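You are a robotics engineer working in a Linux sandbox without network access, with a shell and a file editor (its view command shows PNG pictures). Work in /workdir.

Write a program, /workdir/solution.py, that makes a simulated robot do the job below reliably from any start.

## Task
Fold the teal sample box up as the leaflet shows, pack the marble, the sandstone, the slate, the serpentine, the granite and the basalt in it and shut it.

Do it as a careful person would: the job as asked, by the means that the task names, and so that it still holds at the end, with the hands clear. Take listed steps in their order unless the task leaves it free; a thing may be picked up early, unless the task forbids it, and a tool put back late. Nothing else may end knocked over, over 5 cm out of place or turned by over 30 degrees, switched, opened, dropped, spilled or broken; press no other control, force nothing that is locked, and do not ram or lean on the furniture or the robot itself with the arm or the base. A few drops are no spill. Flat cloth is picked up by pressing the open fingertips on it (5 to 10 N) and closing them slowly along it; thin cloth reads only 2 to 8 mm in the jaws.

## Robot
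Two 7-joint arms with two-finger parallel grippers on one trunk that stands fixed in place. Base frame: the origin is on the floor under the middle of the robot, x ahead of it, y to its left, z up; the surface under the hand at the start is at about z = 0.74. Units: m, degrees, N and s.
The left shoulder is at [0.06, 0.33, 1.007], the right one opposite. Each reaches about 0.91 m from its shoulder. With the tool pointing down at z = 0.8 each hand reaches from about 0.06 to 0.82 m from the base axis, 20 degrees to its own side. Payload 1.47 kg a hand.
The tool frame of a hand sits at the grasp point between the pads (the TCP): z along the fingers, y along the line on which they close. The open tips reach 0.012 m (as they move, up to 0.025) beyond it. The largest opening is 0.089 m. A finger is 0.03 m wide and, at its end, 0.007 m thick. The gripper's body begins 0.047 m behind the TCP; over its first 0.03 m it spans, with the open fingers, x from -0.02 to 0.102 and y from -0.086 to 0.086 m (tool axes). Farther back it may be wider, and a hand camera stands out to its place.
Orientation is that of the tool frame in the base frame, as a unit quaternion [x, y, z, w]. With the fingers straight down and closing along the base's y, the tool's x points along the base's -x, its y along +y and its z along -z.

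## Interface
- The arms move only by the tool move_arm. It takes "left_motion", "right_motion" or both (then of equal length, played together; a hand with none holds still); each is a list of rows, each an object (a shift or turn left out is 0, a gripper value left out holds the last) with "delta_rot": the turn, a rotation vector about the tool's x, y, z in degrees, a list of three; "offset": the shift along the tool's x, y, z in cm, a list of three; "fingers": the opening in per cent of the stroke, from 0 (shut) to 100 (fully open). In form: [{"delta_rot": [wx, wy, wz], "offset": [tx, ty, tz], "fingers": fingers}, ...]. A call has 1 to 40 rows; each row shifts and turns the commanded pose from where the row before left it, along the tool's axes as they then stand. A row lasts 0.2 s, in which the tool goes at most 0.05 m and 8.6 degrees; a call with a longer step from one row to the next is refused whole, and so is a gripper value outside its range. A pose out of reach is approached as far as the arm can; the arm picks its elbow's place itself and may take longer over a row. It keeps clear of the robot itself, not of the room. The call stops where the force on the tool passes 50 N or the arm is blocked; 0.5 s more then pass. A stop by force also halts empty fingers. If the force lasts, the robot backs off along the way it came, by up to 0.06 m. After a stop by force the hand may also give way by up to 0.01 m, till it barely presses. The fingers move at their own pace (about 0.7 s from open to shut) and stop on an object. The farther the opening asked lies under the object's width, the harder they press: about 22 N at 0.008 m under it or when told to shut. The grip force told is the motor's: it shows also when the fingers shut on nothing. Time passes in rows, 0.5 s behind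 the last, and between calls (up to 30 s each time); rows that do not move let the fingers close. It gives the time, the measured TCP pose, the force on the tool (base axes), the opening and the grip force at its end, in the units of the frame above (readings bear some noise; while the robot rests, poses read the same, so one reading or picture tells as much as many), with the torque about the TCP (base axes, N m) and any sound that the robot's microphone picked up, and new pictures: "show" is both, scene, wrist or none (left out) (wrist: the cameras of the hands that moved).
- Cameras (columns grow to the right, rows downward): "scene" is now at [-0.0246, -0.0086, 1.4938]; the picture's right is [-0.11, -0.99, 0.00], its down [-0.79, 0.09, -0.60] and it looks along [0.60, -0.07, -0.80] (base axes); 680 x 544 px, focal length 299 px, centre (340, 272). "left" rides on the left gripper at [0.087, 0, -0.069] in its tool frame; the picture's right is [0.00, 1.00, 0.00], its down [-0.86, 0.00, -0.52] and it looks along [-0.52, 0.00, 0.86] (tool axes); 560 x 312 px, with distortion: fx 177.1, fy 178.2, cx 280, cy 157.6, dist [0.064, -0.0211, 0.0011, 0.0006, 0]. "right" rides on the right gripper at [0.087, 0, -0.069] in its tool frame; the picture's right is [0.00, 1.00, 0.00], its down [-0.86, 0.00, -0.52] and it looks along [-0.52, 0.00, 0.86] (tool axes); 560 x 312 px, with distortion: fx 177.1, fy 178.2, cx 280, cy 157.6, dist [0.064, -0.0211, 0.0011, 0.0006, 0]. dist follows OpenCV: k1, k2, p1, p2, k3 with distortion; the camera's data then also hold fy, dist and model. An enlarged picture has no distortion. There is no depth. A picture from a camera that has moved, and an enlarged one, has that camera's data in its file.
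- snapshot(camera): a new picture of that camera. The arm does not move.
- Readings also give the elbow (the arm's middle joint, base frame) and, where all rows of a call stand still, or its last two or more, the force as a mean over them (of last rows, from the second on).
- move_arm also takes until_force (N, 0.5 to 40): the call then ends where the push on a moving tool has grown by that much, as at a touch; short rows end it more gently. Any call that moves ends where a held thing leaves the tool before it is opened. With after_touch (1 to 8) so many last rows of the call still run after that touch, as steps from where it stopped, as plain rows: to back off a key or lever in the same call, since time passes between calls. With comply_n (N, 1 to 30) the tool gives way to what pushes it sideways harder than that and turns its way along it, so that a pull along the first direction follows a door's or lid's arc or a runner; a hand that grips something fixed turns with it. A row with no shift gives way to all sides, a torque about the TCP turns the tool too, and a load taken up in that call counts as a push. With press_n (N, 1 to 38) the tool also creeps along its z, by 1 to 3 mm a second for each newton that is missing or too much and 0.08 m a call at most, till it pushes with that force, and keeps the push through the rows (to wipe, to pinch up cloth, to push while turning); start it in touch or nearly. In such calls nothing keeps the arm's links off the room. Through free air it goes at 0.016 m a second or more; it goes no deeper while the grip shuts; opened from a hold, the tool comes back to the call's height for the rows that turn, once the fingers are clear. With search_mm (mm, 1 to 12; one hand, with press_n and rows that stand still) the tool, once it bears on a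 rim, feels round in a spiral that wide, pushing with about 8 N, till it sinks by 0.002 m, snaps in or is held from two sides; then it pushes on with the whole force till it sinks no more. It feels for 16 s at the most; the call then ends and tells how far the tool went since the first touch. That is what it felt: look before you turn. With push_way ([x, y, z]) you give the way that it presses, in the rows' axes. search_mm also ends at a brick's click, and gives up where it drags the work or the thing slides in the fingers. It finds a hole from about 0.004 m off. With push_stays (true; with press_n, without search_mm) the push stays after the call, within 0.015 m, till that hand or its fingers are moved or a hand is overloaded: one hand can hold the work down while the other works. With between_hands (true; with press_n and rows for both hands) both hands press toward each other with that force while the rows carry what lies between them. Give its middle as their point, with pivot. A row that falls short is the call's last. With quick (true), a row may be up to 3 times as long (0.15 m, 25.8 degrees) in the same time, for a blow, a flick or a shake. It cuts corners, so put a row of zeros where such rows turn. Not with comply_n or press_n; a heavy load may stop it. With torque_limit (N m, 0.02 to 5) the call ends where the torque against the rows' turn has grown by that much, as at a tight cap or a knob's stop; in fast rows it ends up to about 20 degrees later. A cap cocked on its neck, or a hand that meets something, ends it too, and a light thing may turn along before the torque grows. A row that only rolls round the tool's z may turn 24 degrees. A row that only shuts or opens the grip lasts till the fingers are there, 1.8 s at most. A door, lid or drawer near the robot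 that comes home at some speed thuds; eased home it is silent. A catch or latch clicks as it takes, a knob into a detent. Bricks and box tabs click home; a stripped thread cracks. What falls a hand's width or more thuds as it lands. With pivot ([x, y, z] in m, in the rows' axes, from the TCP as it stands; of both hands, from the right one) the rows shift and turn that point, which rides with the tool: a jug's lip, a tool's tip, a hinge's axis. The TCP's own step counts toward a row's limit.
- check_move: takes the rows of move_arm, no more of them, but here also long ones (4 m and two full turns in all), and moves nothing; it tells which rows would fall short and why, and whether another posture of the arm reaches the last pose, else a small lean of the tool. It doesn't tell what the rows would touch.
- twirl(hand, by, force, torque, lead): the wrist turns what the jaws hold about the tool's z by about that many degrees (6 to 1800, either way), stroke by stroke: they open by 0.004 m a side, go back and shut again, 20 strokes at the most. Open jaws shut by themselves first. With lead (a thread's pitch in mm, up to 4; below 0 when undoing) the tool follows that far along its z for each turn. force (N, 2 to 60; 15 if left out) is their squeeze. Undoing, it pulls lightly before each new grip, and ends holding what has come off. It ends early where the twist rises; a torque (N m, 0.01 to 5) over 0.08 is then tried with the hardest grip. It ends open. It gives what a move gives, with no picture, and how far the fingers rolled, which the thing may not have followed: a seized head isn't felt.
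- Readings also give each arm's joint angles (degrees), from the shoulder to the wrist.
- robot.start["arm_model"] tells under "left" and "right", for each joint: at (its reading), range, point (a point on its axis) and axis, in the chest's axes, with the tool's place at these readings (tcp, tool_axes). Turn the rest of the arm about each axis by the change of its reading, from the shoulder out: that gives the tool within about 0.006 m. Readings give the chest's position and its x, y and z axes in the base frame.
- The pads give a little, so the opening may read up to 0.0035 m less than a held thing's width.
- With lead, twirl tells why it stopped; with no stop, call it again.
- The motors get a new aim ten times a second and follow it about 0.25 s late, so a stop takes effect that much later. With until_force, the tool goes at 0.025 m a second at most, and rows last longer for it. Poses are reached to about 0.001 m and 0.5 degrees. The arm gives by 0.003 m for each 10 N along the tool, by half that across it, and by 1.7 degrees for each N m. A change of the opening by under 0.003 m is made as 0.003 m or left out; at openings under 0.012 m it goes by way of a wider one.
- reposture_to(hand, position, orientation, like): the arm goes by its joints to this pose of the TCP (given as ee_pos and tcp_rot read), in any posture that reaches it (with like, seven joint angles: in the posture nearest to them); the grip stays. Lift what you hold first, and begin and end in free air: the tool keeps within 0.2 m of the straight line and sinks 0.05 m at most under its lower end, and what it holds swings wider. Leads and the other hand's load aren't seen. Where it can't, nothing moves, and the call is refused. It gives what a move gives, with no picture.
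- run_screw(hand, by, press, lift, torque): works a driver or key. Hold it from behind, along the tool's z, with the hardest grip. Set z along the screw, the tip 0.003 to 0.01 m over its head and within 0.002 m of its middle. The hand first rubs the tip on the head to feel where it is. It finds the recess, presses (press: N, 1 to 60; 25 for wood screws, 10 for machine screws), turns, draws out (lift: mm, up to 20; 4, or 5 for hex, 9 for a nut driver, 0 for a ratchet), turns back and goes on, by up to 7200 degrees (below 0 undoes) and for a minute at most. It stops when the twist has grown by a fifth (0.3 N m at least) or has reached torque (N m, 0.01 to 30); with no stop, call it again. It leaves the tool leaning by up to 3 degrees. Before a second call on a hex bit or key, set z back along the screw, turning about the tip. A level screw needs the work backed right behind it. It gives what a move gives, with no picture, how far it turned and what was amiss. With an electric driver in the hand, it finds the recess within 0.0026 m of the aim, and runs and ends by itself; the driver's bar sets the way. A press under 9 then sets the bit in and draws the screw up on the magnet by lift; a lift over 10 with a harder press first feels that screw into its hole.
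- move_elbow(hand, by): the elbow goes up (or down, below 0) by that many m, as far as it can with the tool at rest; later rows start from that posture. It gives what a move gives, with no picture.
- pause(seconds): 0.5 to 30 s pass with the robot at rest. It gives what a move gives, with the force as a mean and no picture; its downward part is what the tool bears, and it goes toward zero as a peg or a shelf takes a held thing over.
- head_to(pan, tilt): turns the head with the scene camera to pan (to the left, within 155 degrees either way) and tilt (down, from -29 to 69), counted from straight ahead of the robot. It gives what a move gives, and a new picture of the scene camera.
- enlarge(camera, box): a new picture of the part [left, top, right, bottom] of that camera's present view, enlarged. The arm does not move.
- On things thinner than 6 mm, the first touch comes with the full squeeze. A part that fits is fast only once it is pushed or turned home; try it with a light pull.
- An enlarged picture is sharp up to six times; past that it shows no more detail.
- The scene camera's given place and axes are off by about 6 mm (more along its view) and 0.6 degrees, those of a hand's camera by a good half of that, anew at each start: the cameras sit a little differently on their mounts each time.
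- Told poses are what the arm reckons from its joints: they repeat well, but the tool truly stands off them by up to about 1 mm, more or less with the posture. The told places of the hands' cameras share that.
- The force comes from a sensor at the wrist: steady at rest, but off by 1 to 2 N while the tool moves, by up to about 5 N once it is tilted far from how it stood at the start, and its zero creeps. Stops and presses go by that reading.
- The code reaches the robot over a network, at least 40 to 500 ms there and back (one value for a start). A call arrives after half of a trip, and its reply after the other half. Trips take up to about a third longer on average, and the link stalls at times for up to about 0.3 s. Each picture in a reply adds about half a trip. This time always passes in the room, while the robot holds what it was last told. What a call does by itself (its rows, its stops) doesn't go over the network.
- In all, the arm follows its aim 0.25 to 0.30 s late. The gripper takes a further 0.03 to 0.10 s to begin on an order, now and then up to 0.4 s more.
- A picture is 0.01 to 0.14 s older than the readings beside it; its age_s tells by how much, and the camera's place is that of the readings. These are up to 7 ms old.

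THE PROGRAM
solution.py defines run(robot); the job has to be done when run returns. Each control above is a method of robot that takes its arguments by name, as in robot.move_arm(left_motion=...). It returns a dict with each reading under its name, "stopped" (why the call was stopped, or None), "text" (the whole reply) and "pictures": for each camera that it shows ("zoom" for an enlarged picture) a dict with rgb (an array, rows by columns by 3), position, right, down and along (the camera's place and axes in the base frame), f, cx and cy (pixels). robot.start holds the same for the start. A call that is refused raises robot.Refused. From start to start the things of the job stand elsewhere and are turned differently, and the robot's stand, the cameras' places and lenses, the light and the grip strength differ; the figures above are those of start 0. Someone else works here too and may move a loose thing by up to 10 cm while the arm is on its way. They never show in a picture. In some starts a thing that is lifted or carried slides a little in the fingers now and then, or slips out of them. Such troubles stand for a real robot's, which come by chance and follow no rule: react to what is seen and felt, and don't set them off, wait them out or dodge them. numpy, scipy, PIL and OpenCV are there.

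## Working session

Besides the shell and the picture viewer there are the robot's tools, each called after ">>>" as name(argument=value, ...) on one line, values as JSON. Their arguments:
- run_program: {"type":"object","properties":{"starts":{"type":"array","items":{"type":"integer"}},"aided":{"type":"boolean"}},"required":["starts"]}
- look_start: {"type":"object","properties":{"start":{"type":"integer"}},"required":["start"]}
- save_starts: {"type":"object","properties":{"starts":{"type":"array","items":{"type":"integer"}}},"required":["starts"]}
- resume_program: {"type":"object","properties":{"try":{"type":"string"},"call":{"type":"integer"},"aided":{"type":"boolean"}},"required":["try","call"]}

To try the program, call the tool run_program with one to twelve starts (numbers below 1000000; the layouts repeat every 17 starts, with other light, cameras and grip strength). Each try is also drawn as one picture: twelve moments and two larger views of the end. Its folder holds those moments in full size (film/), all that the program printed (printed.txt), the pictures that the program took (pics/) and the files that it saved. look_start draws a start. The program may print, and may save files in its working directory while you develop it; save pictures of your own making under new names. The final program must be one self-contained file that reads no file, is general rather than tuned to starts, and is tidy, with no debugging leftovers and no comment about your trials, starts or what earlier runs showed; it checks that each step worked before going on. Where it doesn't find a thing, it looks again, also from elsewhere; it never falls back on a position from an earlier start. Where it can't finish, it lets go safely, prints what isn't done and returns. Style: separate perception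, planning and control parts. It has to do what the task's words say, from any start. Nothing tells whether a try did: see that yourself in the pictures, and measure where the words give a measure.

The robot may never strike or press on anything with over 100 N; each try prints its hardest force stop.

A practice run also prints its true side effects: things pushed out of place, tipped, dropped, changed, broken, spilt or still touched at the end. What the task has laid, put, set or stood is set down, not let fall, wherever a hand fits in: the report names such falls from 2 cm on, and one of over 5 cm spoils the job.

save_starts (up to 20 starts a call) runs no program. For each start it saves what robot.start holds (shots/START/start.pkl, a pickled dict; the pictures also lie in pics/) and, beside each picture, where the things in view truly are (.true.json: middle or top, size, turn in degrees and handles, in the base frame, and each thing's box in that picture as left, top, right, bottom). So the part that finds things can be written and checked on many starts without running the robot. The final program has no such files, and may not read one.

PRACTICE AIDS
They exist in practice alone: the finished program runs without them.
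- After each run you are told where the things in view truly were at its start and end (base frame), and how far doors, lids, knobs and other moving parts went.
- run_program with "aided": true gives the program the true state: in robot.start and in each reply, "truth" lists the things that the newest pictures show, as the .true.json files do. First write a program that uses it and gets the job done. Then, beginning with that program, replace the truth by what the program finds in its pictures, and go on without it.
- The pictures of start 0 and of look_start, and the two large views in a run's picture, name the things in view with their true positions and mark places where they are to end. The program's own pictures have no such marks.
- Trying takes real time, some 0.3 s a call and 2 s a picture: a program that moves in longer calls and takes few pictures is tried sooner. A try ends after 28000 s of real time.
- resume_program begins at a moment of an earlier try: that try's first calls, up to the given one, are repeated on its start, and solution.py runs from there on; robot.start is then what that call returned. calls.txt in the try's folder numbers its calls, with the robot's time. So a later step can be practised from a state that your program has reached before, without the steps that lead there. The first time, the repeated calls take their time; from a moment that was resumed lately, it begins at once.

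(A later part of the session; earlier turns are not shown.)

```bash
cd /workdir; cat src/f_job.py
```

```text
# ======================================================================================================================
# The job
# ======================================================================================================================


class Job:
    """Each step begins and ends with the hands parked and a look at the box, and is repeated till it has worked."""

    def __init__(self, robot):
        self.arms, self.eyes = Arms(robot), Eyes(robot)
        self.box = self.table = None
        self.loose, self.packed, self.scene_before = {}, {}, {}
        self.goal = "finding the box and the stones"
        self.level = TABLE_Z + 200

    def do(self):
        self.survey()
        for s in (RIGHT, LEFT):
            ears = {f"{HAND[s]} {end} ear": (-13, -35, 5) for end in END.values()}
            self.achieve_fold([HAND[s] + " side"], 84, 80, self.fold_side, s, also=ears)
        for s in (LEFT, RIGHT):
            self.achieve_fold([HAND[s] + " front ear"], 93, 84, self.fold_ear, s, FRONT)
        self.achieve_fold(["front wall"], 25, 19, self.crease_front_wall)
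        self.achieve("locking the front wall", self.front_wall_is_locked, self.roll_front_wall,
                     {"front wall": (89.5, 10, 95), "wall top": (85.5, 0, 95), "inner wall": (93.5, 0, 110)})
        self.achieve_place("bringing the back of the box within reach", place_within_reach(self.box, self.table))
        for s in (LEFT, RIGHT):
            self.achieve_fold([HAND[s] + " back ear"], 93, 84, self.fold_ear, s, BACK)
        self.clear_the_lid()
        self.achieve_fold(["back wall"], 39, 30, self.crease_back_wall)
        self.pack_stones()
        self.achieve_place("setting the box straight", closing_place(self.box, self.table))
        self.achieve_fold(["left wing", "right wing"], 61, 45, self.fold_wings, also={"back wall": (45, 25, 70)})
        self.achieve_fold(["tuck flap"], 65, 50, self.fold_tuck_flap, also={"back wall": (45, 25, 70)})
        self.achieve("lowering the wings into the box", lambda: self.box.gape() < 35, self.guide_wings,
                     {"back wall": (88.5, 30, 92), "lid": (62, 0, 90),
                      "left wing": (87, 40, 95), "right wing": (87, 40, 95)})
        self.achieve("shutting the lid", self.lid_is_shut, self.shut_lid,
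                     {"back wall": (89.8, 80, 92), "lid": (89.5, 30, 96), "tuck flap": (90.5, 50, 100),
                      "left wing": (88, 40, 95), "right wing": (88, 40, 95)})

    def give_up(self, trouble):
        """Lets go, takes the hands away and tells what is not done."""
        with suppress(Trouble):
            self.arms.back_out()
            self.arms.park(self.level)
        missing = [name for name in STONES if name not in self.packed]
        print(f"Not done: {self.goal} ({trouble}). Not packed: {', '.join(missing) or 'none'}. The box is not shut.")

    # ---- Trying and checking -----------------------------------------------------------------------------------------

    def achieve(self, goal, reached, act, folds, tries=4):
        """Acts till the goal is reached. Folds gives, for the panels that it moves, the fold expected and its range."""
        self.goal = goal
        for attempt in range(tries):
            if reached():
                return
            self.level = self.box.corners()[:, 2].max() + 30
            expected = self.box.but(folds={name: fold[0] for name, fold in folds.items()})
            guesses = [expected, self.box]
            try:
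                act(attempt)
            except Trouble as trouble:
                print(f"While {goal}: {trouble}")
                self.arms.back_out()
                guesses.reverse()
            self.level = max(self.level, expected.corners()[:, 2].max() + 30, self.box.origin[2] + 100)
            self.arms.park(self.level)
            self.look([guess.but(self.box.origin, self.box.yaw) for guess in guesses],
                      {name: fold[1:] for name, fold in folds.items()})
            self.look_for_stones()
        if not reached():
            raise Trouble(f"{tries} tries failed")

    def achieve_fold(self, names, expected, least, act, *arguments, also=None):
        def reached():
            return all(self.box.folds[name] > least for name in names)

        self.achieve("folding the " + " and the ".join(names), reached, lambda attempt: act(attempt, *arguments),
                     dict.fromkeys(names, (expected, -30, expected + 25)) | (also or {}))

    def achieve_place(self, goal, place):
        def reached():
            return np.linalg.norm(self.box.origin - place.origin) < 10 and abs(self.box.yaw - place.yaw) < 3

        self.achieve(goal, reached, lambda _: self.slide_box(place), {})

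    def look(self, guesses, moved):
        self.box = self.eyes.look_at(guesses, moved)

    def look_for_stones(self):
        names = [name for name in STONES if name not in self.packed]
        if names:
            self.loose.update(self.eyes.find_stones(names, self.table, self.box))

    def approach(self, poses):
        """Brings the hands to just short of the box and makes sure that it still stands where it did."""
        self.arms.approach(poses, max(self.level, self.box.origin[2] + 100))
        self.check_box()

    def check_box(self):
        if self.eyes.box_has_moved(self.box):
            raise Trouble("the box has moved")

    def known_stones(self, leaving_out=None):
        return ([stone for name, stone in self.loose.items() if name != leaving_out]
                + [stone.put_in(self.box) for stone in self.packed.values()])

    def obstacles(self, leaving_out=None):
        return np.vstack([self.table.leaflet_points(), stone_points(self.known_stones(leaving_out))])

    def survey(self):
        """Finds the blank, learns the cameras' mounts on it, and finds the table and the stones."""
        for s in HAND:
            self.arms.reposture(s)
        for _ in range(3):
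            box = self.eyes.find_blank()
            views = [self.eyes.last_look]
            for s in HAND:
                for pose in calibration_poses(box, s):
                    self.arms.move(s, [pose])
                    views.append(self.eyes.snapshot(HAND[s]))
                if s == RIGHT:
                    height = self.feel_table(box)
                self.arms.park(self.level)
            if not self.eyes.box_has_moved(box):
                break
        else:
            raise Trouble("the box keeps moving")
        self.box, self.eyes.mounts = calibrate(box.but([*box.origin[:2], height]), views, 0.1)
        self.table = TableMap(self.eyes.snapshot("scene"), self.box)
        self.look([self.box], {})
        self.look_for_stones()

    def feel_table(self, box):
        """The table's height, from a light touch on the flat blank's floor."""
        self.arms.move(RIGHT, [tip_pose(box, (0, 0, w), leaning(0)) for w in (120, 25)])
        if not self.arms.move(RIGHT, [tip_pose(box, (0, 0, -15), leaning(0))], 2, until_force=3):
            raise Trouble("the finger did not reach the box")
        return box.origin[2] + self.arms.tip(RIGHT, box)[2] - CARD + 0.4

    # ---- Holding and moving the box ----------------------------------------------------------------------------------

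    def grip_sides(self, hands, u, w, lean, other=None):
        """Grips the side walls of these hands, and tells their poses. The other hand may come along to a pose."""
        grips = {s: side_grip(self.box, s, u, w, lean) for s in hands}
        self.make_room([grip[1] for grip in grips.values()])
        self.approach({s: grip[0] for s, grip in grips.items()} | (other or {}))
        self.arms.descend({s: [grip[1]] for s, grip in grips.items()})
        self.arms.pinch({s: grip[2] for s, grip in grips.items()}, 6)
        return {s: grip[2][-1] for s, grip in grips.items()}

    def let_go(self, hands):
        self.arms.move_together({s: [self.arms.aim[s]._replace(opening=18)] * 3 for s in hands})
        self.arms.trail = []

    def slide_box(self, place):
        box, grips = self.box, self.grip_sides(HAND, 0, 32, 0)
        self.arms.move_together({s: slide_path(box, place, grip) for s, grip in grips.items()}, 12, 3, holding=True)
        self.box = box.but(place.origin, place.yaw)
        self.let_go(HAND)

    # ---- Folding -----------------------------------------------------------------------------------------------------

    def fold_side(self, attempt, s):
        """One hand holds the floor down; the other lifts the side by its edge and bends it far over."""
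        arms, box = self.arms, self.box
        u = side_place(box, s, self.obstacles())
        self.make_room([side_finger(box, s, u, SIDE_EDGE + 5, 0)])
        self.approach({-s: floor_hold(box, -s, u, 60), s: side_finger(box, s, u, SIDE_EDGE + 5, 60)})
        arms.descend({-s: [floor_hold(box, -s, u, 9)], s: [side_finger(box, s, u, SIDE_EDGE + 5, 9)]})
        arms.bear(-s, 22, -UP)
        relieved = arms.aim[-s]._replace(place=arms.aim[-s].place + arms.force(-s) * (0.5, 0.5, 0))
        arms.press(-s, 22, -UP, [between(arms.aim[-s], relieved, min(1, k / 5)) for k in range(1, 8)], push_stays=True)
        arms.move(s, [side_finger(box, s, u, SIDE_EDGE + 5, 4)], 4)
        if not arms.move(s, [side_finger(box, s, u, SIDE_EDGE + 5, -5)], 2, until_force=3):
            raise Trouble("the finger did not reach the table")
        table = arms.tip(s, box)[2]
        shift = self.lift_edge(s, u, table) if box.folds[HAND[s] + " side"] < 45 else 0
        up, over, back = side_strokes(box, s, u, SIDE_HINGE + shift, table, 155 + 3 * attempt)
        arms.move(s, up, 6)
        arms.move(s, over, 4)
        arms.wait(5 + 2 * attempt)
        arms.move(s, back, 8)
        arms.trail = []
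        arms.rise(-s, box.origin[2] + 100)

    def lift_edge(self, s, u, table):
        """Carries the cut edge up by friction, twice, so that the side stays off the table. Tells the blank's shift."""
        arms, box = self.arms, self.box
        inward, edge, lifts = -s * box.axes[:, 1], SIDE_EDGE, 0
        for newtons in (13, 13, 16, 16, 16):
            arms.move(s, [side_finger(box, s, u, SIDE_EDGE + v, table + w) for v, w in ((5, 4), (2, 0))], 3)
            arms.bear(s, newtons, inward, 7)
            felt = s * arms.tip(s, box, -FINGER_HALF)[1]
            standing = felt < edge - 6
            if not standing:
                edge, arms.aim[s] = felt, side_finger(box, s, u, felt, table)
                arms.press(s, newtons, inward, edge_arc(box, s, u, edge, table))
                lifts += arms.force(s) @ inward < -4
            arms.aim[s] = arms.aim[s]._replace(place=arms.aim[s].place + 4 * inward)
            arms.move(s, [side_finger(box, s, u, SIDE_EDGE + 8, arms.tip(s, box)[2])], 5)
            arms.resync(s)
            if standing or lifts == 2:
                break
        return edge + 1 - SIDE_EDGE

    def fold_ear(self, attempt, s, end):
        down, sweep, squeeze, away = ear_strokes(self.box, s, end, 18 - 2 * attempt)
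        self.make_room(down + sweep)
        self.grip_sides([-s], 0, 22, 0, {s: down[0]})
        self.arms.descend({s: down[1:]})
        self.arms.move(s, sweep, 5)
        self.arms.move(s, squeeze, 3)
        self.arms.wait(2.5 + attempt)
        self.arms.move(s, away, 10)
        self.let_go([-s])

    def pitch(self, end, top, seconds):
        """Creases a wall against the table, with the hand that does it most easily and as far as that reaches."""
        points = self.obstacles()
        s = min(HAND, key=lambda hand: awkwardness(hand, pitch_path(self.box, hand, end, top), 0, points))
        path = list(itertools.takewhile(lambda pose: strain(s, pose) < 0.97, pitch_path(self.box, s, end, top)))
        self.grip_sides([s], *PITCH_GRIP[end])
        self.arms.move(s, path, 20, 5, holding=True)
        self.arms.wait(seconds)
        self.arms.move(s, path[::-1], 20, 5, holding=True)
        self.let_go([s])

    def crease_front_wall(self, attempt):
        self.pitch(FRONT, 56 + 4 * attempt, 0.5 + attempt)

    def crease_back_wall(self, attempt):
        self.pitch(BACK, 95, 3 + 2 * attempt)

    def roll_front_wall(self, _):
        """One hand rolls the flap over the ears while the other holds the box; that one then seats the tabs."""
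        arms, box = self.arms, self.box
        s = min(HAND, key=lambda hand: max(strain(hand, pose) for stroke in roll_strokes(box, hand) for pose in stroke))
        down, up, over, low = roll_strokes(box, s)
        self.make_room(down)
        self.grip_sides([-s], 38, 18, 0, {s: down[0]})
        arms.descend({s: down[1:]})
        arms.move(s, up, 8)
        arms.move(s, over, 4)
        arms.move(s, low, 3)
        arms.bear(s, 22, -UP)
        self.let_go([-s])
        arms.rise(-s, box.origin[2] + 85)
        for _ in range(3):
            if arms.clicks < TABS:
                self.seat_tabs(-s)
        arms.rise(s, box.origin[2] + 100)

    def front_wall_is_locked(self):
        return self.arms.clicks > 0 and self.box.folds["front wall"] > 85

    def seat_tabs(self, s):
        """Squeezes the doubled front wall at its foot and presses on its top, so that the tabs click home."""
        arms = self.arms
        down, squeeze, rock, off, onto = pinch_strokes(self.box, s)
        arms.move(s, down[:1])
        arms.descend({s: down[1:]})
        arms.move(s, squeeze, 3)
        arms.move(s, rock, 3, 2)
        if arms.gap(s) > 12.5:
            arms.move(s, rock, 3, 2)
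        arms.move(s, off, 3)
        arms.move(s, onto, 20)
        for newtons, rows in ((8, 6), (24, 14)):
            arms.bear(s, newtons, -UP, rows)
        arms.rise(s, self.box.origin[2] + 85)
        arms.trail = []

    # ---- Packing -----------------------------------------------------------------------------------------------------

    def pack_stones(self):
        """Packs the stones in their order. One that cannot be got at waits till the others are out of its way."""
        def achieve_packing(name):
            self.achieve(f"packing the {name}", lambda: name in self.packed, lambda _: self.pack(name), {}, 5)

        for name in STONES:
            with suppress(Trouble):
                achieve_packing(name)
        for name in STONES:
            achieve_packing(name)

    def clear_the_lid(self):
        """Sets aside the stones that the raised lid would keep the hands from."""
        lid = card_points(self.box.but(folds={"back wall": 40}))
        for name, slot in zip(STONES, itertools.chain(*SLOT_GROUPS)):
            def reachable():
                return name not in self.loose or best_grip(self.loose[name], HAND, [slot.across], [0], lid).effort < 0.9

            self.achieve(f"setting the {name} aside", reachable, lambda _: self.set_aside(name), {})

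    def make_room(self, poses):
        """Sets aside the stones that lie where a hand has to go."""
        for name, stone in list(self.loose.items()):
            if min(clearance([pose], pose.opening, stone_points([stone])) for pose in poses) < 2:
                self.set_aside(name)
                self.arms.park(self.level)

    def set_aside(self, name):
        stone, points = self.loose[name], np.vstack([self.obstacles(name), card_points(self.box)])
        grip = best_grip(stone, HAND, (ENDS, SIDES), (0, 20, 35), points)
        self.transfer(name, grip, free_spot(stone, grip.hand, self.box, self.table, self.known_stones(name)), 0, points)

    def pack(self, name):
        if name not in self.loose:
            self.search_for(name)
        if name in self.packed:
            return
        stone, points = self.loose[name], np.vstack([self.obstacles(name), card_points(self.box)])
        plan = plan_packing(stone, self.box, free_slots(stone.size, list(self.packed.values())), points)
        if plan:
            self.transfer(name, *plan, points)
        else:
            self.set_aside(name)

    def note(self, name, stone):
        """Keeps in mind where a stone lies: packed in the box, or loose."""
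        if self.arms.clicks and fits_in(stone.seen_from(self.box)):
            self.packed[name] = stone.seen_from(self.box)
        else:
            self.loose[name] = stone

    def search_for(self, name):
        """Looks with the hands' cameras where the scene has changed, and where the box hides the table."""
        points = np.vstack([self.obstacles(), card_points(self.box)])
        now = self.eyes.snapshot("scene")
        changed = changed_places(self.scene_before.get(name, now), now, self.table)
        hidden = [self.box.point(u, v, 0) for u, v in ((-25, 0), (190, -170), (190, 170), (330, 0))]
        for place in changed + hidden:
            found = peering_pose(place, points)
            if found:
                s, pose = found
                self.arms.approach({s: pose}, self.level)
                stone = spot_stray(self.eyes.snapshot(HAND[s]), place, self.table, self.box, self.known_stones())
                self.arms.park(self.level)
                if stone:
                    self.note(name, stone)
                    return
        raise Trouble("it is not to be seen")

    def transfer(self, name, grip, goal, slide, points):
        """Picks the stone up, sets it down at the goal, and notes how it lies there."""
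        self.scene_before[name] = self.eyes.snapshot("scene")
        self.pick_up(self.loose.pop(name), grip)
        self.set_down(goal, grip, slide, points)
        placed = self.eyes.check_stone(grip.hand, goal)
        if placed is None:
            raise Trouble("it does not lie where it was put")
        self.note(name, placed)

    def pick_up(self, stone, grip):
        arms, s = self.arms, grip.hand
        arms.approach({s: stone_pose(stone, grip, stone.size[2] + 25)}, self.level)
        stone = self.eyes.check_stone(s, stone)
        if stone is None:
            raise Trouble("it is no longer where it was seen")
        arms.descend({s: [stone_pose(stone, grip, w) for w in (stone.size[2] + 12, 6)]})
        arms.open(s, grip.width - 12)
        self.check_grip(s, grip.width)

    def set_down(self, goal, grip, slide, points):
        """Carries the held stone over the goal, lowers it till it touches, and lets go."""
        arms, s = self.arms, grip.hand

        def over_goal(w, back=0):
            pose = stone_pose(goal, grip, w, grip.width - 12)
            return pose._replace(place=pose.place + back * self.box.axes[:, 0])

        path = carry_path(s, arms.aim[s], over_goal(6, slide), self.box, grip.width, goal.size[1 - grip.across], points)
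        arms.move(s, path[:1], 20, holding=True)
        arms.move(s, path[1:], 35, holding=True)
        self.check_box()
        self.check_grip(s, grip.width)
        if arms.move(s, [over_goal(14, slide)], 5, holding=True, until_force=6):
            if arms.pose(s).place[2] > over_goal(20).place[2]:
                raise Trouble("it came down on something")
        else:
            if slide:
                arms.move(s, [over_goal(9, slide), over_goal(9)], 3, holding=True)
            arms.move(s, [over_goal(2)], 2, holding=True, until_force=4)
        arms.open(s, grip.width + 3.5)
        arms.trail = []
        arms.move(s, [raised(arms.aim[s], 25)], 10)
        arms.move(s, [stone_pose(goal, grip, goal.size[2] + 38)], 20)

    def check_grip(self, s, width):
        if self.arms.gap(s) < width - 5:
            self.arms.open(s, width + 9)
            self.arms.trail = []
        if abs(self.arms.gap(s) - width) > 5:
            raise Trouble("the stone is not in the fingers")

    # ---- Shutting ----------------------------------------------------------------------------------------------------

    def crease_flaps(self, strokes, seconds):
        """Raises the lid by its flaps, grips them and bends them over."""
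        down, up, grip, fold, away = by_stroke(strokes)
        self.approach({s: path[0] for s, path in down.items()})
        self.arms.descend(down)
        self.arms.move_together(up, 12)
        self.arms.pinch(grip, 10)
        self.arms.move_together(fold)
        self.arms.wait(seconds)
        self.arms.move_together(away)

    def fold_wings(self, attempt):
        self.crease_flaps({s: wing_strokes(self.box, s, 108) for s in HAND}, 3 + 2 * attempt)

    def fold_tuck_flap(self, attempt):
        self.crease_flaps({RIGHT: tuck_strokes(self.box, RIGHT, 118)}, 3 + 2 * attempt)

    def guide_wings(self, _):
        """Both hands lower the lid with its wings held in between the side walls, and wait for its crease to set."""
        down, up, forward, away = by_stroke({s: guide_strokes(self.box, s) for s in HAND})
        self.approach({s: path[0] for s, path in down.items()})
        self.arms.descend(down)
        self.arms.move_together(up, 12)
        self.arms.move_together(forward, 8)
        self.arms.wait(20)
        self.arms.move_together(away, 8)

    def shut_lid(self, _):
        """One hand backs the box while the other tucks the flap in and presses the lid down."""
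        arms, stop = self.arms, backstop(self.box, LEFT)
        down, press = shut_strokes(self.box, RIGHT)
        self.approach({LEFT: stop[0]})
        arms.descend({LEFT: stop[1:2]})
        arms.move(LEFT, stop[2:], 5)
        arms.approach({RIGHT: down[0]}, self.level)
        arms.descend({RIGHT: down[1:]})
        arms.move(RIGHT, press, 4, 4)
        arms.wait(2)
        arms.rise(RIGHT, self.level)
        arms.move(LEFT, stop[1::-1], 20)

    def lid_is_shut(self):
        self.arms.approach({RIGHT: lid_view_pose(self.box, RIGHT)}, self.level)
        self.box = self.eyes.look_at_lid(RIGHT, self.box)
        self.arms.park(self.level)
        return self.box.gape() < 4 and self.eyes.flaps_are_in(self.box)


def run(robot):
    job = Job(robot)
    try:
        job.do()
    except Trouble as trouble:
        job.give_up(trouble)
```

```bash
cd /workdir; cat src/e_control.py; cat src/d_plan.py
```

```text
# ======================================================================================================================
# Control
# ======================================================================================================================


class Arms:
    """Moves the hands through poses, and remembers the way that they came so that they can back out along it."""

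    POSTURE = [5, -25, -10, 130, -5, 70, -15]

    def __init__(self, robot):
        self.robot = robot
        self.reading = robot.start
        self.aim = {s: self.pose(s)._replace(opening=None) for s in HAND}
        self.parked = set()
        self.trail = []
        self.clicks = 0

    def pose(self, s):
        return Pose(np.array(self.reading[HAND[s] + "_ee_pos"]) * 1000,
                    Rotation.from_quat(self.reading[HAND[s] + "_tcp_rot"]).as_matrix(), self.gap(s))

    def gap(self, s):
        return self.reading[HAND[s] + "_finger_gap"] * 1000

    def force(self, s):
        return np.array(self.reading[HAND[s] + "_contact_force"])

    def tip(self, s, frame, x=0):
        pose = self.pose(s)
        return frame.local(pose.place + pose.axes @ (x, 0, tip_depth(pose.opening)))

    def resync(self, s):
        self.aim[s] = self.pose(s)._replace(opening=self.aim[s].opening)

    def call(self, control, **arguments):
        try:
            self.reading = getattr(self.robot, control)(**arguments)
        except self.robot.Refused as refusal:
            raise Trouble(f"the robot refused: {refusal}") from None
        self.clicks += sum(line.count("click") for line in self.reading["text"].splitlines() if "heard" in line)

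    def wait(self, seconds):
        self.call("pause", seconds=seconds)

    def legs(self, paths, step, twist):
        """Cuts the hands' paths into common legs of at most one row each."""
        legs, now = [], {s: self.aim[s] for s in paths}
        for goals in (dict(zip(paths, poses)) for poses in zip(*paths.values())):
            count = max(1, *(int(np.ceil(max(np.linalg.norm(goal.place - now[s].place) / step,
                                             angle_between(now[s].axes, goal.axes) / twist) - 1e-6))
                             for s, goal in goals.items()))
            legs += [{s: between(now[s], goal, k / count) for s, goal in goals.items()} for k in range(1, count + 1)]
            now = goals
        return legs

    def rows(self, s, poses):
        rows = []
        for last, pose in zip([self.aim[s]] + poses, poses):
            rows.append({"offset": ((pose.place - last.place) @ last.axes / 10).tolist(),
                         "delta_rot": Rotation.from_matrix(last.axes.T @ pose.axes).as_rotvec(degrees=True).tolist()})
            if pose.opening != last.opening:
                rows[-1]["fingers"] = float(np.clip(pose.opening / FULL_GAP * 100, 0, 100))
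        return rows

    def play(self, legs, **options):
        """Plays legs in one call. Tells how many of them ran, why it stopped, and by how many mm a pose fell short."""
        before = {s: self.aim[s]._replace(opening=self.rest_opening(s)) for s in legs[0]}
        motions = {HAND[s] + "_motion": self.rows(s, [leg[s] for leg in legs]) for s in before}
        self.call("move_arm", **motions, **options)
        stopped = self.reading["stopped"] or ""
        missed = re.findall(r"row (\d+):[^)]*short by ([\d.]+) m", self.reading["text"])
        ended_at = re.findall(r"row (\d+)", stopped)[:1] + [row for row, _ in missed]
        done = min([len(legs), *map(int, ended_at)])
        self.trail += ([before] + legs)[:done]
        self.aim.update(legs[done - 1])
        if stopped or missed or "press_n" in options:
            for s in before:
                self.resync(s)
        return done, stopped, max((1000 * float(lack) + 0.1 for _, lack in missed), default=0)

    def move_together(self, paths, step=45, twist=8, holding=False, slack=8, **options):
        """Plays the hands' paths, of equal length, together. Tells whether a touch that was asked for ended them."""
        self.parked -= set(paths)
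        legs, hitches = self.legs(paths, step, twist), 0
        while legs:
            done, stopped, short = self.play(legs[:40], **options)
            if "as was asked" in stopped:
                return True
            lost = "held thing left" in stopped
            if lost and holding:
                self.trail = []
            if stopped and (holding or not lost):
                for s in paths:
                    self.aim[s] = self.aim[s]._replace(opening=None)
                raise Trouble(stopped)
            hitches += bool(stopped or short)
            if short > slack or hitches > 12:
                raise Trouble("a pose lies out of reach")
            rest = legs[done - bool(stopped):]
            legs = self.legs({s: [leg[s] for leg in rest] for s in paths}, step, twist)
        return False

    def move(self, s, path, step=45, twist=8, **options):
        return self.move_together({s: path}, step, twist, **options)

    def press(self, s, newtons, way, path, **options):
        """Follows the path while pushing that way (base axes)."""
        self.move(s, path, press_n=newtons, push_way=(way @ self.pose(s).axes).tolist(), **options)

    def bear(self, s, newtons, way, rows=8):
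        """Pushes that way on the spot, and keeps the push till the hand moves again."""
        self.press(s, newtons, way, [self.aim[s]] * rows, push_stays=True)

    def open(self, s, gap):
        self.move(s, [self.aim[s]._replace(opening=gap)] * 3)

    def rise(self, s, level):
        """Straight up till the fingertips are at that level; ends any push."""
        self.resync(s)
        self.move(s, [lifted(self.aim[s], level)])
        self.resync(s)

    def approach(self, poses, level):
        """Brings the hands over these poses, not lower than the level, and down to them."""
        self.move_together({s: [lifted(pose, level), pose] for s, pose in poses.items()})

    def descend(self, paths):
        """Goes slowly where nothing should be in the way, and no farther if something is."""
        if self.move_together(paths, 5, until_force=10):
            raise Trouble("the fingers came down on something")

    def pinch(self, paths, widest):
        """Plays paths that end with the fingers shut on card."""
        self.move_together(paths, 4)
        if any(self.gap(s) > 5 for s in paths):
            self.wait(1.5)
        if not all(1.2 < self.gap(s) < widest for s in paths):
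            raise Trouble("the card is not in the fingers")

    def back_out(self):
        """Goes back the way that the hands came, which also undoes their grips."""
        trail, self.trail = self.trail[::-1], []
        for _, legs in itertools.groupby(trail, key=sorted):
            legs = list(legs)
            with suppress(Trouble):
                self.move_together({s: [leg[s] for leg in legs] for s in legs[0]}, slack=np.inf)

    def park(self, level):
        """Lifts the hands to the level and takes them out of the scene camera's view of the work."""
        for s in set(HAND) - self.parked:
            with suppress(Trouble):
                self.move(s, [lifted(self.aim[s], level)._replace(opening=self.rest_opening(s))], slack=np.inf)
        for s in set(HAND) - self.parked:
            with suppress(Trouble):
                self.move(s, [lifted(park_pose(s), level)], slack=np.inf)
            self.reposture(s)
        self.trail = []

    def rest_opening(self, s):
        return self.gap(s) if self.aim[s].opening is None else self.aim[s].opening

    def reposture(self, s):
        pose = park_pose(s)
        self.call("reposture_to", hand=HAND[s], position=(pose.place / 1000).tolist(),
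                  orientation=Rotation.from_matrix(pose.axes).as_quat().tolist(), like=self.POSTURE)
        self.aim[s] = pose._replace(opening=self.aim[s].opening)
        self.parked.add(s)


# ======================================================================================================================
# Planning
# ======================================================================================================================

Pose = namedtuple("Pose", "place axes opening")
Grip = namedtuple("Grip", "effort hand across sense lean width opening")
Slot = namedtuple("Slot", "origin yaw across slide")

ENDS, SIDES = 0, 1
FULL_GAP, FINGER_HALF, FINGER_BACK = 88.8, 15.5, 13.5
SHOULDER, WRIST_BACK, WRIST_OFFSET, ARM_SPAN = np.array([60.0, 330.0, 1007.0]), 247.0, 76.0, 641.0

# The camera, the housing opposite it and the wrist: the lowest and the highest x, |y| and z in the tool's frame.
HAND_BLOCKS = [(30, 0, -101, 106, 25, -66), (-57, 0, -123, -20, 35, -83), (-50, 0, -260, 50, 50, -123)]

# The outer four slots are filled with the fingers at the stone's ends, then the middle two with them at its sides.
# The last stone is lowered farther back and slid forward, as there is no room for a finger in front of its slot.
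SLOT_GROUPS = ([Slot((u, v, CARD), 90, ENDS, 0) for u in (26, -23) for v in (61, -61)],
               [Slot((-19, 0, CARD), 90, SIDES, 0)], [Slot((29, 0, CARD), 90, SIDES, 9)])

# The room in the box that the tuck flap and the wings leave free: its lowest and its highest u, v and w.
ROOM = np.array([(-50, -101, 0), (59, 101, 48)])

# Where a side is held to tip the box over either end: u, w and the hand's lean.
PITCH_GRIP = {FRONT: (0, 18, -20), BACK: (30, 36, 55)}


def tip_depth(gap):
    """How far the fingertips reach beyond the TCP at this opening."""
    return np.sqrt(55 ** 2 - (gap / 2 - 9) ** 2) - 29.3


def tool_axes(fingers, camera):
    """The tool's axes, from the way that the fingers point and the side that the camera is on."""
    z = unit(fingers)
    x = unit(camera - (z @ camera) * z)
    return np.column_stack([x, np.cross(z, x), z])


def outward(s, tilt=0):
    """Closing along u, with the camera, and by the tilt the wrist, toward side s."""
    return tool_axes((0, -s * sin(tilt), -cos(tilt)), (0, s, 0))


def leaning(lean):
    """Closing along v, with the camera toward the lid and the wrist leaning toward the front."""
    return tool_axes((sin(lean), 0, -cos(lean)), (1, 0, 0))


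def tip_pose(frame, point, axes, gap=0, opening=None, x=0):
    """The pose that has the middle between the fingertips, or their edge at x, at a point of the frame."""
    axes = frame.axes @ axes
    return Pose(frame.point(*point) - axes @ (x, 0, tip_depth(gap)), axes, gap if opening is None else opening)


def raised(pose, height):
    return pose._replace(place=pose.place + height * UP)


def lifted(pose, level):
    """The pose raised till the fingertips are not under that level."""
    return raised(pose, max(0, level - pose.place[2] - tip_depth(0) * pose.axes[2, 2]))


def park_pose(s):
    return Pose(np.array([360.0, s * 470.0, 1000.0]), leaning(0), 0)


def between(first, second, share):
    twist = Rotation.from_matrix(first.axes.T @ second.axes).as_rotvec()
    return Pose(first.place + share * (second.place - first.place),
                first.axes @ Rotation.from_rotvec(share * twist).as_matrix(), second.opening)


def by_stroke(strokes):
    """From each hand's strokes, the hands' paths for each stroke."""
    return [dict(zip(strokes, paths)) for paths in zip(*strokes.values())]


def strain(s, pose):
    """How near the pose lies to the arm's limits, which are at 1."""
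    camera, fingers = pose.axes[:, 0], pose.axes[:, 2]
    arm = pose.place - WRIST_BACK * fingers - SHOULDER * (1, s, 1)
    across = arm - (arm @ fingers) * fingers
    span = np.hypot(np.linalg.norm(across) - WRIST_OFFSET, arm @ fingers)
    roll = np.degrees(np.arccos(np.clip(min(unit(across) @ camera, 0.9 * camera[0]), -1, 1)))
    return max(1 - (ARM_SPAN - span) / 90, (roll - 100) / 70, (300 - span) / 100, 0)


def clearance(poses, gap, points, held=None):
    """The least distance from the points to the hand, and to the stone that it holds, at these poses."""
    half, tip = gap / 2, tip_depth(gap)
    body = max(52, half + 42)
    fingers = [(-FINGER_HALF, half, tip - 40, FINGER_HALF, half + 7, tip),
               (-8, half, tip - 40, 8, half + FINGER_BACK, tip - 8),
               (-FINGER_HALF, 0, tip - 52, FINGER_HALF, half + 20, tip - 40),
               (-FINGER_HALF, 0, -47, FINGER_HALF, body, tip - 52)]
    blocks = [*fingers, (-20, 0, -150, 30, body, -47), *HAND_BLOCKS]
    if held:
        blocks.append((-held / 2, 0, tip - 14, held / 2, half, tip + 6))
    low, high = np.split(np.array(blocks)[:, None], 2, axis=2)
    least = 100.0
    for pose in poses:
        local = (points - pose.place) @ pose.axes
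        local[:, 1] = np.abs(local[:, 1])
        local = local[np.all((local > (-160, -1, -360)) & (local < (210, 190, 130)), axis=1)]
        outside = np.maximum(low - local, local - high)
        distances = np.linalg.norm(np.maximum(outside, 0), axis=2) + np.minimum(outside.max(2), 0)
        least = distances.min(initial=least)
    return least


def awkwardness(s, poses, gap, points, room=10):
    """The strain of the poses, and more for each mm by which the hand has less than that room."""
    return max(strain(s, pose) for pose in poses) + 0.25 * max(0, room - clearance(poses, gap, points))


def card_points(box):
    """Points all over the panels other than the floor."""
    grid = np.mgrid[-176:284:7, -161:162:7].reshape(2, -1).T
    flat = np.vstack([grid, MODEL.points])
    owner = np.r_[MODEL.panel_at(grid), MODEL.owner]
    flat, owner = flat[owner > 0], owner[owner > 0]
    axes, shifts = (part[owner] for part in box.placements())
    return np.einsum("nij,nj->ni", axes, np.column_stack([flat, np.full(len(flat), CARD / 2)])) + shifts


def stone_points(stones):
    grid = np.mgrid[-0.5:0.5:9j, -0.5:0.5:7j, 0.4:1:2j].reshape(3, -1).T
    return np.vstack([np.zeros((0, 3))] + [stone.origin + (grid * stone.size) @ stone.axes.T for stone in stones])


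def floor_corners(box):
    return box.corners(["floor"])


def slide_path(box, place, grip):
    """Takes a hand that holds the box along with it to another place."""
    path = []
    for share in np.linspace(0, 1, 9):
        swing = turn(UP, share * (place.yaw - box.yaw))
        middle = box.origin + share * (place.origin - box.origin)
        path.append(Pose(middle + swing @ (grip.place - box.origin), swing @ grip.axes, grip.opening))
    return path


def calibration_poses(box, s):
    """Three poses out of which a hand's camera sees the whole flat blank, each from another side."""
    middle = Frame(box.point(50, 0, 0), 0)
    return [Pose(middle.point(*place), axes, FULL_GAP) for place, axes in (
        ((-30, s * 70, 240), outward(s)), ((-20, s * 120, 220), tool_axes((0, -s * sin(25), -cos(25)), (1, 0, 0))),
        ((-90, 0, 240), tool_axes((sin(15), 0, -cos(15)), (0, -s, 0))))]


# ---- Sides and ears --------------------------------------------------------------------------------------------------

def floor_hold(box, s, u, w):
    return tip_pose(box, (u, s * 45, w), outward(s, 12))
< truncated lines 330-423 >
...ll it stands, and over its top till the inner wall hangs inside."""
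    outline = np.array([(7, 0), (-7, 0), (FINGER_BACK, 8), (-FINGER_BACK, 8)])

    def at(u, w):
        return tip_pose(box, (u, s * 30, w), outward(s, 15), x=FINGER_HALF)

    def pushing(angle):
        top = min(90, angle - min(12, angle / 2))
        radius, normal = 30 + 6 * min(1, angle / 90), np.array([-cos(angle), sin(angle)])
        touch = np.array([-WALL_HINGE + 7.5 * sin(top) + radius * sin(angle),
                          52 + 7.5 * cos(top) + radius * cos(angle)])
        return at(*(touch + normal * (1.5 + np.max(outline @ -normal)) - (2 * np.clip((angle - 50) / 40, 0, 1), 0)))

    rest = min(box.folds["front wall"], 30)
    up = [at(-WALL_HINGE - FINGER_BACK - 107 * cos(angle) - 1.5 * sin(angle), max(107 * sin(angle) - 23, 5))
          for angle in np.linspace(rest, 88, 17)]
    down = [at(-192, 70), at(-192, max(107 * sin(rest) - 23, 5))]
    return down, up, [pushing(angle) for angle in range(5, 161, 5)], [at(-30, 14), at(-24, 7)]


def pinch_strokes(box, s):
    """Astride the doubled front wall, squeezing its foot with a little rocking, off it again and onto its top."""
    def at(u, w, gap, opening=None, lean=0):
        return tip_pose(box, (u, s * 78, w), tool_axes((sin(lean), 0, -cos(lean)), (0, s, 0)), gap, opening)

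    down = [at(-51, 80, 52), at(-51, 15, 52), at(-50, 6, 52)]
    squeeze = [at(-52, 6, 36)] * 3 + [at(-55, 6, 24, 22)] * 4 + [at(-58, 6, 18, 0)] * 6 + [at(-59, 6, 16, 0)] * 6
    rock = [at(-59, 7, 16, 0, 5)] * 6 + [at(-59, 7.5, 16, 0, 8)] * 4 + [at(-59, 6, 16, 0)] * 6
    off = [at(-62.5, 7, 12)] * 3 + [at(-62.5, 7, 20)] * 3
    onto = [at(-62.5, 65, 20)] + [at(-60, 65, 0)] * 3 + [at(-60, 57, 0)]
    return down, squeeze, rock, off, onto


# ---- Stones ----------------------------------------------------------------------------------------------------------

def stone_pose(stone, grip, w, opening=None):
    """The grip on the stone, with the fingertips w above its foot. A leaning hand reaches farther."""
    camera = grip.sense * np.array((0, 1, 0) if grip.across == ENDS else (1, 0, 0))
    tips = w * UP + sin(grip.lean) * (12 * camera + 13 * UP)
    axes = tool_axes(sin(grip.lean) * camera - cos(grip.lean) * UP, camera)
    return tip_pose(stone, tips, axes, grip.width, opening or grip.opening)


def best_grip(stone, hands, ways, leans, points):
    """The easiest grip on the stone with one of these hands, across one of these ways, at one of these leans."""
    def rated(grip):
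        poses = [stone_pose(stone, grip, w) for w in (6, 30, 60, 170)]
        effort = awkwardness(grip.hand, poses, grip.opening, points, 4)
        return grip._replace(effort=effort + (grip.width + 16 - grip.opening) / 40 + grip.lean / 100)

    return min(rated(Grip(0, s, across, sense, lean, stone.size[across], stone.size[across] + spare))
               for s, across, sense, lean, spare in itertools.product(hands, ways, (1, -1), leans, (16, 9)))


def fits_in(stone):
    """Whether a stone, given in the box frame, is inside the box and out of the lid's way."""
    points = stone_points([stone])
    return bool(np.all((points > ROOM[0]) & (points < ROOM[1])))


def free_slots(size, packed):
    """The next slots with room for a stone and the fingers; failing the usual ones, those on top of packed stones."""
    def free(slot):
        stone = Stone(np.add(slot.origin, (slot.slide, 0, 0)), slot.yaw, size)
        pose = stone_pose(stone, Grip(0, LEFT, slot.across, 1, 0, size[slot.across], 0), 6)
        room = clearance([pose], size[slot.across], stone_points(packed), size[1 - slot.across])
        return room > 0.5 and fits_in(stone.but(slot.origin, slot.yaw))

    tops = [Slot(stone.origin + (stone.size[2] + 1) * UP, stone.yaw, ENDS, 0) for stone in packed]
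    for group in (*SLOT_GROUPS, tops):
        if any(map(free, group)):
            return list(filter(free, group))
    raise Trouble("there is no room left in the box")


def plan_packing(stone, box, slots, points):
    """The easiest grip and slot for the stone, with how it is to lie there; None if all are too hard."""
    options = []
    for s, slot, half_turn in itertools.product(HAND, slots, (0, 180)):
        grip = best_grip(stone, [s], [slot.across], [0], points)
        goal = stone.but(slot.origin, slot.yaw + half_turn).put_in(box)
        effort = max(grip.effort, strain(s, stone_pose(goal, grip, 6)))
        crossings = int(s * slot.origin[1] < 0) + int(s * box.local(stone.origin)[1] < 0)
        if effort < 0.95:
            options.append((effort + 0.3 * crossings - slot.origin[0] / 1000, len(options), (grip, goal, slot.slide)))
    return min(options)[2] if options else None


def peering_pose(place, points):
    """The hand and the pose that most easily have the camera look down on a place; None if it is out of reach."""
    options = []
    for s, height, camera in itertools.product(HAND, (110, 170), np.array([(1, 0, 0), (0, 1, 0), (0, -1, 0)])):
        pose = Pose(place + height * UP - 35 * camera, tool_axes(-UP, camera), FULL_GAP)
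        effort = awkwardness(s, [pose, raised(pose, 50)], FULL_GAP, points)
        if effort < 1:
            options.append((effort + height / 200, len(options), (s, pose)))
    return min(options)[2] if options else None


def carry_path(s, start, end, box, width, length, points):
    """The lowest way on which the held stone and the hand keep clear, round the lid if need be."""
    first, last = box.local(start.place), box.local(end.place)
    wide = np.sign(first[1]) * max(250, abs(first[1]))
    headings = [np.degrees(np.arctan2(pose.axes[1, 0], pose.axes[0, 0])) for pose in (start, end)]
    routes = ([], [(last[0], wide)], [(first[0], wide), (last[0], wide)])
    options = []
    for rise, via in itertools.product((30, 64, 90, 130, 170), routes):
        corners = np.array([first[:2], *via, last[:2]])
        run = np.r_[0, np.cumsum(np.linalg.norm(np.diff(corners, axis=0), axis=1))]
        count = int(max(run[-1] / 30, abs(headings[1] - headings[0]) / 8)) + 2
        path = [Pose(box.point(*(np.interp(share * run[-1], run, axis) for axis in corners.T), first[2] + rise),
                     turn(UP, min(1, share / 0.8) * (headings[1] - headings[0])) @ start.axes, start.opening)
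                for share in np.linspace(0, 1, count)]
        lack = max(0, 8 - clearance(path, width, points, length))
        options.append((lack + 50 * max(0, max(strain(s, pose) for pose in path) - 1), len(options), path))
        if options[-1][0] == 0:
            break
    return min(options)[2]


def free_spot(stone, s, box, table, others):
    """The place on the table, within the hand's easy reach, where the stone is least in anything's way."""
    shifts = np.mgrid[-300:301:20, -300:301:20, 0:1].reshape(3, -1).T
    places = np.array([*stone.origin[:2], table.height]) + shifts
    taken = np.vstack([card_points(box), box.origin, stone_points(others)])
    room = np.minimum(KDTree(taken[:, :2]).query(places[:, :2])[0], table.margin(places) + 10)
    crowding = np.maximum(0, 80 - room) + 0.2 * np.maximum(0, 275 - s * box.local(places)[:, 1])
    for index in np.argsort(crowding + np.linalg.norm(shifts, axis=1) / 100):
        if room[index] > 48 and strain(s, Pose(places[index] + 30 * UP, leaning(0), 0)) < 0.3:
            return stone.but(places[index], stone.yaw)
    raise Trouble("there is no free place on the table")


# ---- Lid -------------------------------------------------------------------------------------------------------------

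def on_lid(wall, lid, along, off=0):
    """(u, w) of a point of the lid, along it from its hinge and off it to the inside; both slopes from the table."""
    return np.array([WALL_HINGE + WALL * cos(wall) + along * cos(lid) - off * sin(lid),
                     CARD / 2 + WALL * sin(wall) + along * sin(lid) + off * cos(lid)])


def slope(box):
    """The mean slope of the open back wall and lid."""
    return box.folds["back wall"] + 0.7 * box.folds["lid"]


def wing_strokes(box, s, top):
    """Down behind the wing, up with it till the lid stands, gripping it, folding it in, and letting go."""
    axes = tool_axes((0, -s * sin(20), -cos(20)), (0, -s, 0))
    hinge = on_lid(88, 90, 80)

    def behind(angle, gap, back=0, rise=0):
        u, w = on_lid(angle, angle, 107)
        depth = np.interp(angle, (40, 88), (20, 27))
        return tip_pose(box, (u + 1.5 + back - gap / 2, s * 137, w - depth + rise), axes, gap)

    def holding(angle, gap=3, opening=0, rise=0):
        swing = turn(UP, s * angle)
        tip = (hinge[0], s * WING_HINGE, hinge[1] + rise) + swing @ (0, s * 30, 0)
        return tip_pose(box, tip, swing @ axes, gap, opening)

    down = [behind(slope(box), 64, 14, 50), behind(slope(box), 64, 14)]
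    up = [behind(angle, np.interp(angle, (40, 88), (64, 24))) for angle in np.linspace(slope(box), 88, 10)]
    grip = [holding(0, 10, 10)] + [holding(0)] * 3
    fold = [holding(angle) for angle in np.linspace(0, top, 16)]
    away = [holding(angle) for angle in np.linspace(top, 62, 7)] + [holding(62, 3, 22)] * 3 + [holding(62, 22, 22, 85)]
    return down, up, grip, fold, away


def tuck_strokes(box, s, top):
    """Down behind the tuck flap, up with it, gripping it, folding it in, and letting go."""
    def axes(lean):
        return tool_axes((sin(lean), 0, -cos(lean)), (0, -s, 0))

    def behind(angle, gap, back=0, rise=0):
        u, w = on_lid(angle, angle, 164)
        lean = np.interp(angle, (45, 65), (10, 0))
        tip = (u + 1.5 + back, s * 20, w - np.interp(angle, (45, 65), (15, 20)) + rise)
        return tip_pose(box, tip - gap / 2 * np.array([cos(lean), 0, sin(lean)]), axes(lean), gap)

    def holding(angle, lean, gap=3, opening=0, radius=16):
        u, w = on_lid(angle, angle, LID - 2)
        return tip_pose(box, (u - radius * sin(lean), s * 20, w + radius * cos(lean)), axes(lean), gap, opening)

    down = [behind(slope(box), 80, 20, 45), behind(slope(box), 80, 20)]
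    up = [behind(angle, np.interp(angle, (45, 65), (80, 30))) for angle in np.linspace(slope(box), 65, 5)]
    grip = [holding(65, 0, 16, 16, 20), holding(65, 0, 6, 6)] + [holding(65, 0)] * 3
    fold = [holding(65 - 15 * share, (top - 40) * share) for share in np.linspace(0, 1, 14)]
    away = [holding(50, lean) for lean in np.linspace(top - 40, 28, 7)] + [holding(50, 28, 3, 26)] * 3
    return down, up, grip, fold, away + [holding(50, 28, 26, 26, 100)]


def lid_corner(box, s, point, lean, wing, back=0, arm=28):
    """Open fingers astride the lid's side edge: one behind the lid, the other holding the wing folded so far."""
    tilt = turn((0, -1, 0), lean)
    on_top = np.array([WING_HINGE - arm, -1.5 - back])
    on_wing = np.array([WING_HINGE + arm * cos(wing) + 1.5 * sin(wing), arm * sin(wing) - 1.5 * cos(wing)])
    across = unit(on_wing - on_top)
    out = np.array([across[1], -across[0]])

    def in_box(flat):
        return tilt @ (-flat[1], s * flat[0], 0)

    middle = (point[0], 0, point[1]) + in_box((on_top + on_wing) / 2 + FINGER_HALF * out)
    return tip_pose(box, middle, tool_axes(tilt @ -UP, in_box(out)), np.linalg.norm(on_wing - on_top))


def guide_strokes(box, s):
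    """Down behind the lid's corner, up with it, forward till the wing is inside the side wall, and letting go."""
    def behind(angle, back=0, rise=0):
        point = on_lid(angle, angle, LID) + (0, rise - np.interp(angle, (45, 90), (18, 40)))
        return lid_corner(box, s, point, np.interp(angle, (45, 75), (12, 0)), 25, back, 32)

    def guiding(lid, wing, back=0):
        return lid_corner(box, s, on_lid(90, lid, np.interp(lid, (115, 150), (80, 76))), min(lid - 90, 28), wing, back)

    if box.folds["back wall"] > 75:
        start = min(180 - box.gape(), 150)
        down, up = [raised(guiding(start - 8, 55, 20), 50), guiding(start - 8, 55, 20)], [guiding(start, 55)]
    else:
        start = 90
        down = [behind(slope(box), 18, 55), behind(slope(box), 18)]
        up = [behind(angle) for angle in np.linspace(slope(box), 90, 10)] + [guiding(90, 40), guiding(90, 55)]
    forward = [guiding(start, wing) for wing in (70, 85, 96)]
    forward += [guiding(lid, np.interp(lid, (135, 145), (96, 94))) for lid in np.linspace(start, 156, 23)]
    return down, up, forward, [guiding(156, 60), guiding(146, 60, 2), guiding(136, 60, 6), guiding(122, 60, 30)]


def backstop(box, s):
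    """Shut fingers down behind the back wall, and up to it."""
    axes = tool_axes((0, -s * sin(40), -cos(40)), (1, 0, 0))
    return [tip_pose(box, point, axes) for point in ((105, s * 20, 150), (105, s * 10, 25), (85, s * 10, 25))]


def tongs(box, s, front, back):
    """The open fingertips at two points (u, w) a little to side s of the middle."""
    way = unit(back - front)
    u, w = (front + back) / 2
    return tip_pose(box, (u, s * 10, w), tool_axes((way[1], 0, -way[0]), (0, s, 0)), np.linalg.norm(back - front))


def shut_strokes(box, s):
    """Astride the lid's front edge, folding the flap under and lowering it behind the front wall, and pressing home."""
    def astride(gape, flap, rise=0):
        on_flap = on_lid(90, 180 - gape, LID + 23 * cos(flap) + 1.5 * sin(flap), 23 * sin(flap) - 1.5 * cos(flap))
        return tongs(box, s, on_flap + (0, rise), on_lid(90, 180 - gape, 90, -1.5) + (0, rise))

    def pressing(gape, gap, lean):
        on_top = on_lid(90, 180 - gape, 90, -1.5)
        return tongs(box, s, on_top - gap * np.array([cos(lean), sin(lean)]), on_top)

    gape, flap = box.gape(), min(box.folds["tuck flap"], 66) - 3
    press = [pressing(*state) for state in ((14, 48, 14), (12, 58, 8), (8, 62, 4), (3, 62, 0), (-0.7, 62, 0))]
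    if gape < 19:
        return [raised(press[-1], 90), raised(press[-1], 8 + 2 * gape)], press[-1:]
    fold = [astride(gape + (26 - gape) * share ** 2, flap + (110 - flap) * share) for share in np.linspace(0.1, 1, 7)]
    fold += [astride(angle, 110) for angle in (23, 20, 17, 15)]
    return [astride(gape, flap, 60), astride(gape, flap, 8)], fold + press


def lid_view_pose(box, s):
    return tip_pose(box, (0, s * 150, 110), outward(s, 35), FULL_GAP)


def closing_place(box, table):
    """Where on the table both hands can best work the lid, clear of the leaflet."""
    leaflet = table.leaflet_points()

    def cost(place):
        there = Box([*place, box.origin[2]], 0, {"back wall": 38})
        reaches = [(s, wing_strokes(there, s, 90)[0] + guide_strokes(there, s)[0]) for s in HAND]
        reaches.append((RIGHT, tuck_strokes(there, RIGHT, 90)[0]))
        effort = max(awkwardness(s, poses, 80, leaflet, 25) for s, poses in reaches)
        overhang = max(0, 24 - table.margin(floor_corners(there)).min())
        return max(effort, 0.6) + overhang / 20 + np.linalg.norm(np.subtract(place, (480, -30))) / 500

    return box.but([*min(itertools.product(range(460, 541, 10), range(-90, 31, 15)), key=cost), box.origin[2]], 0)
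```

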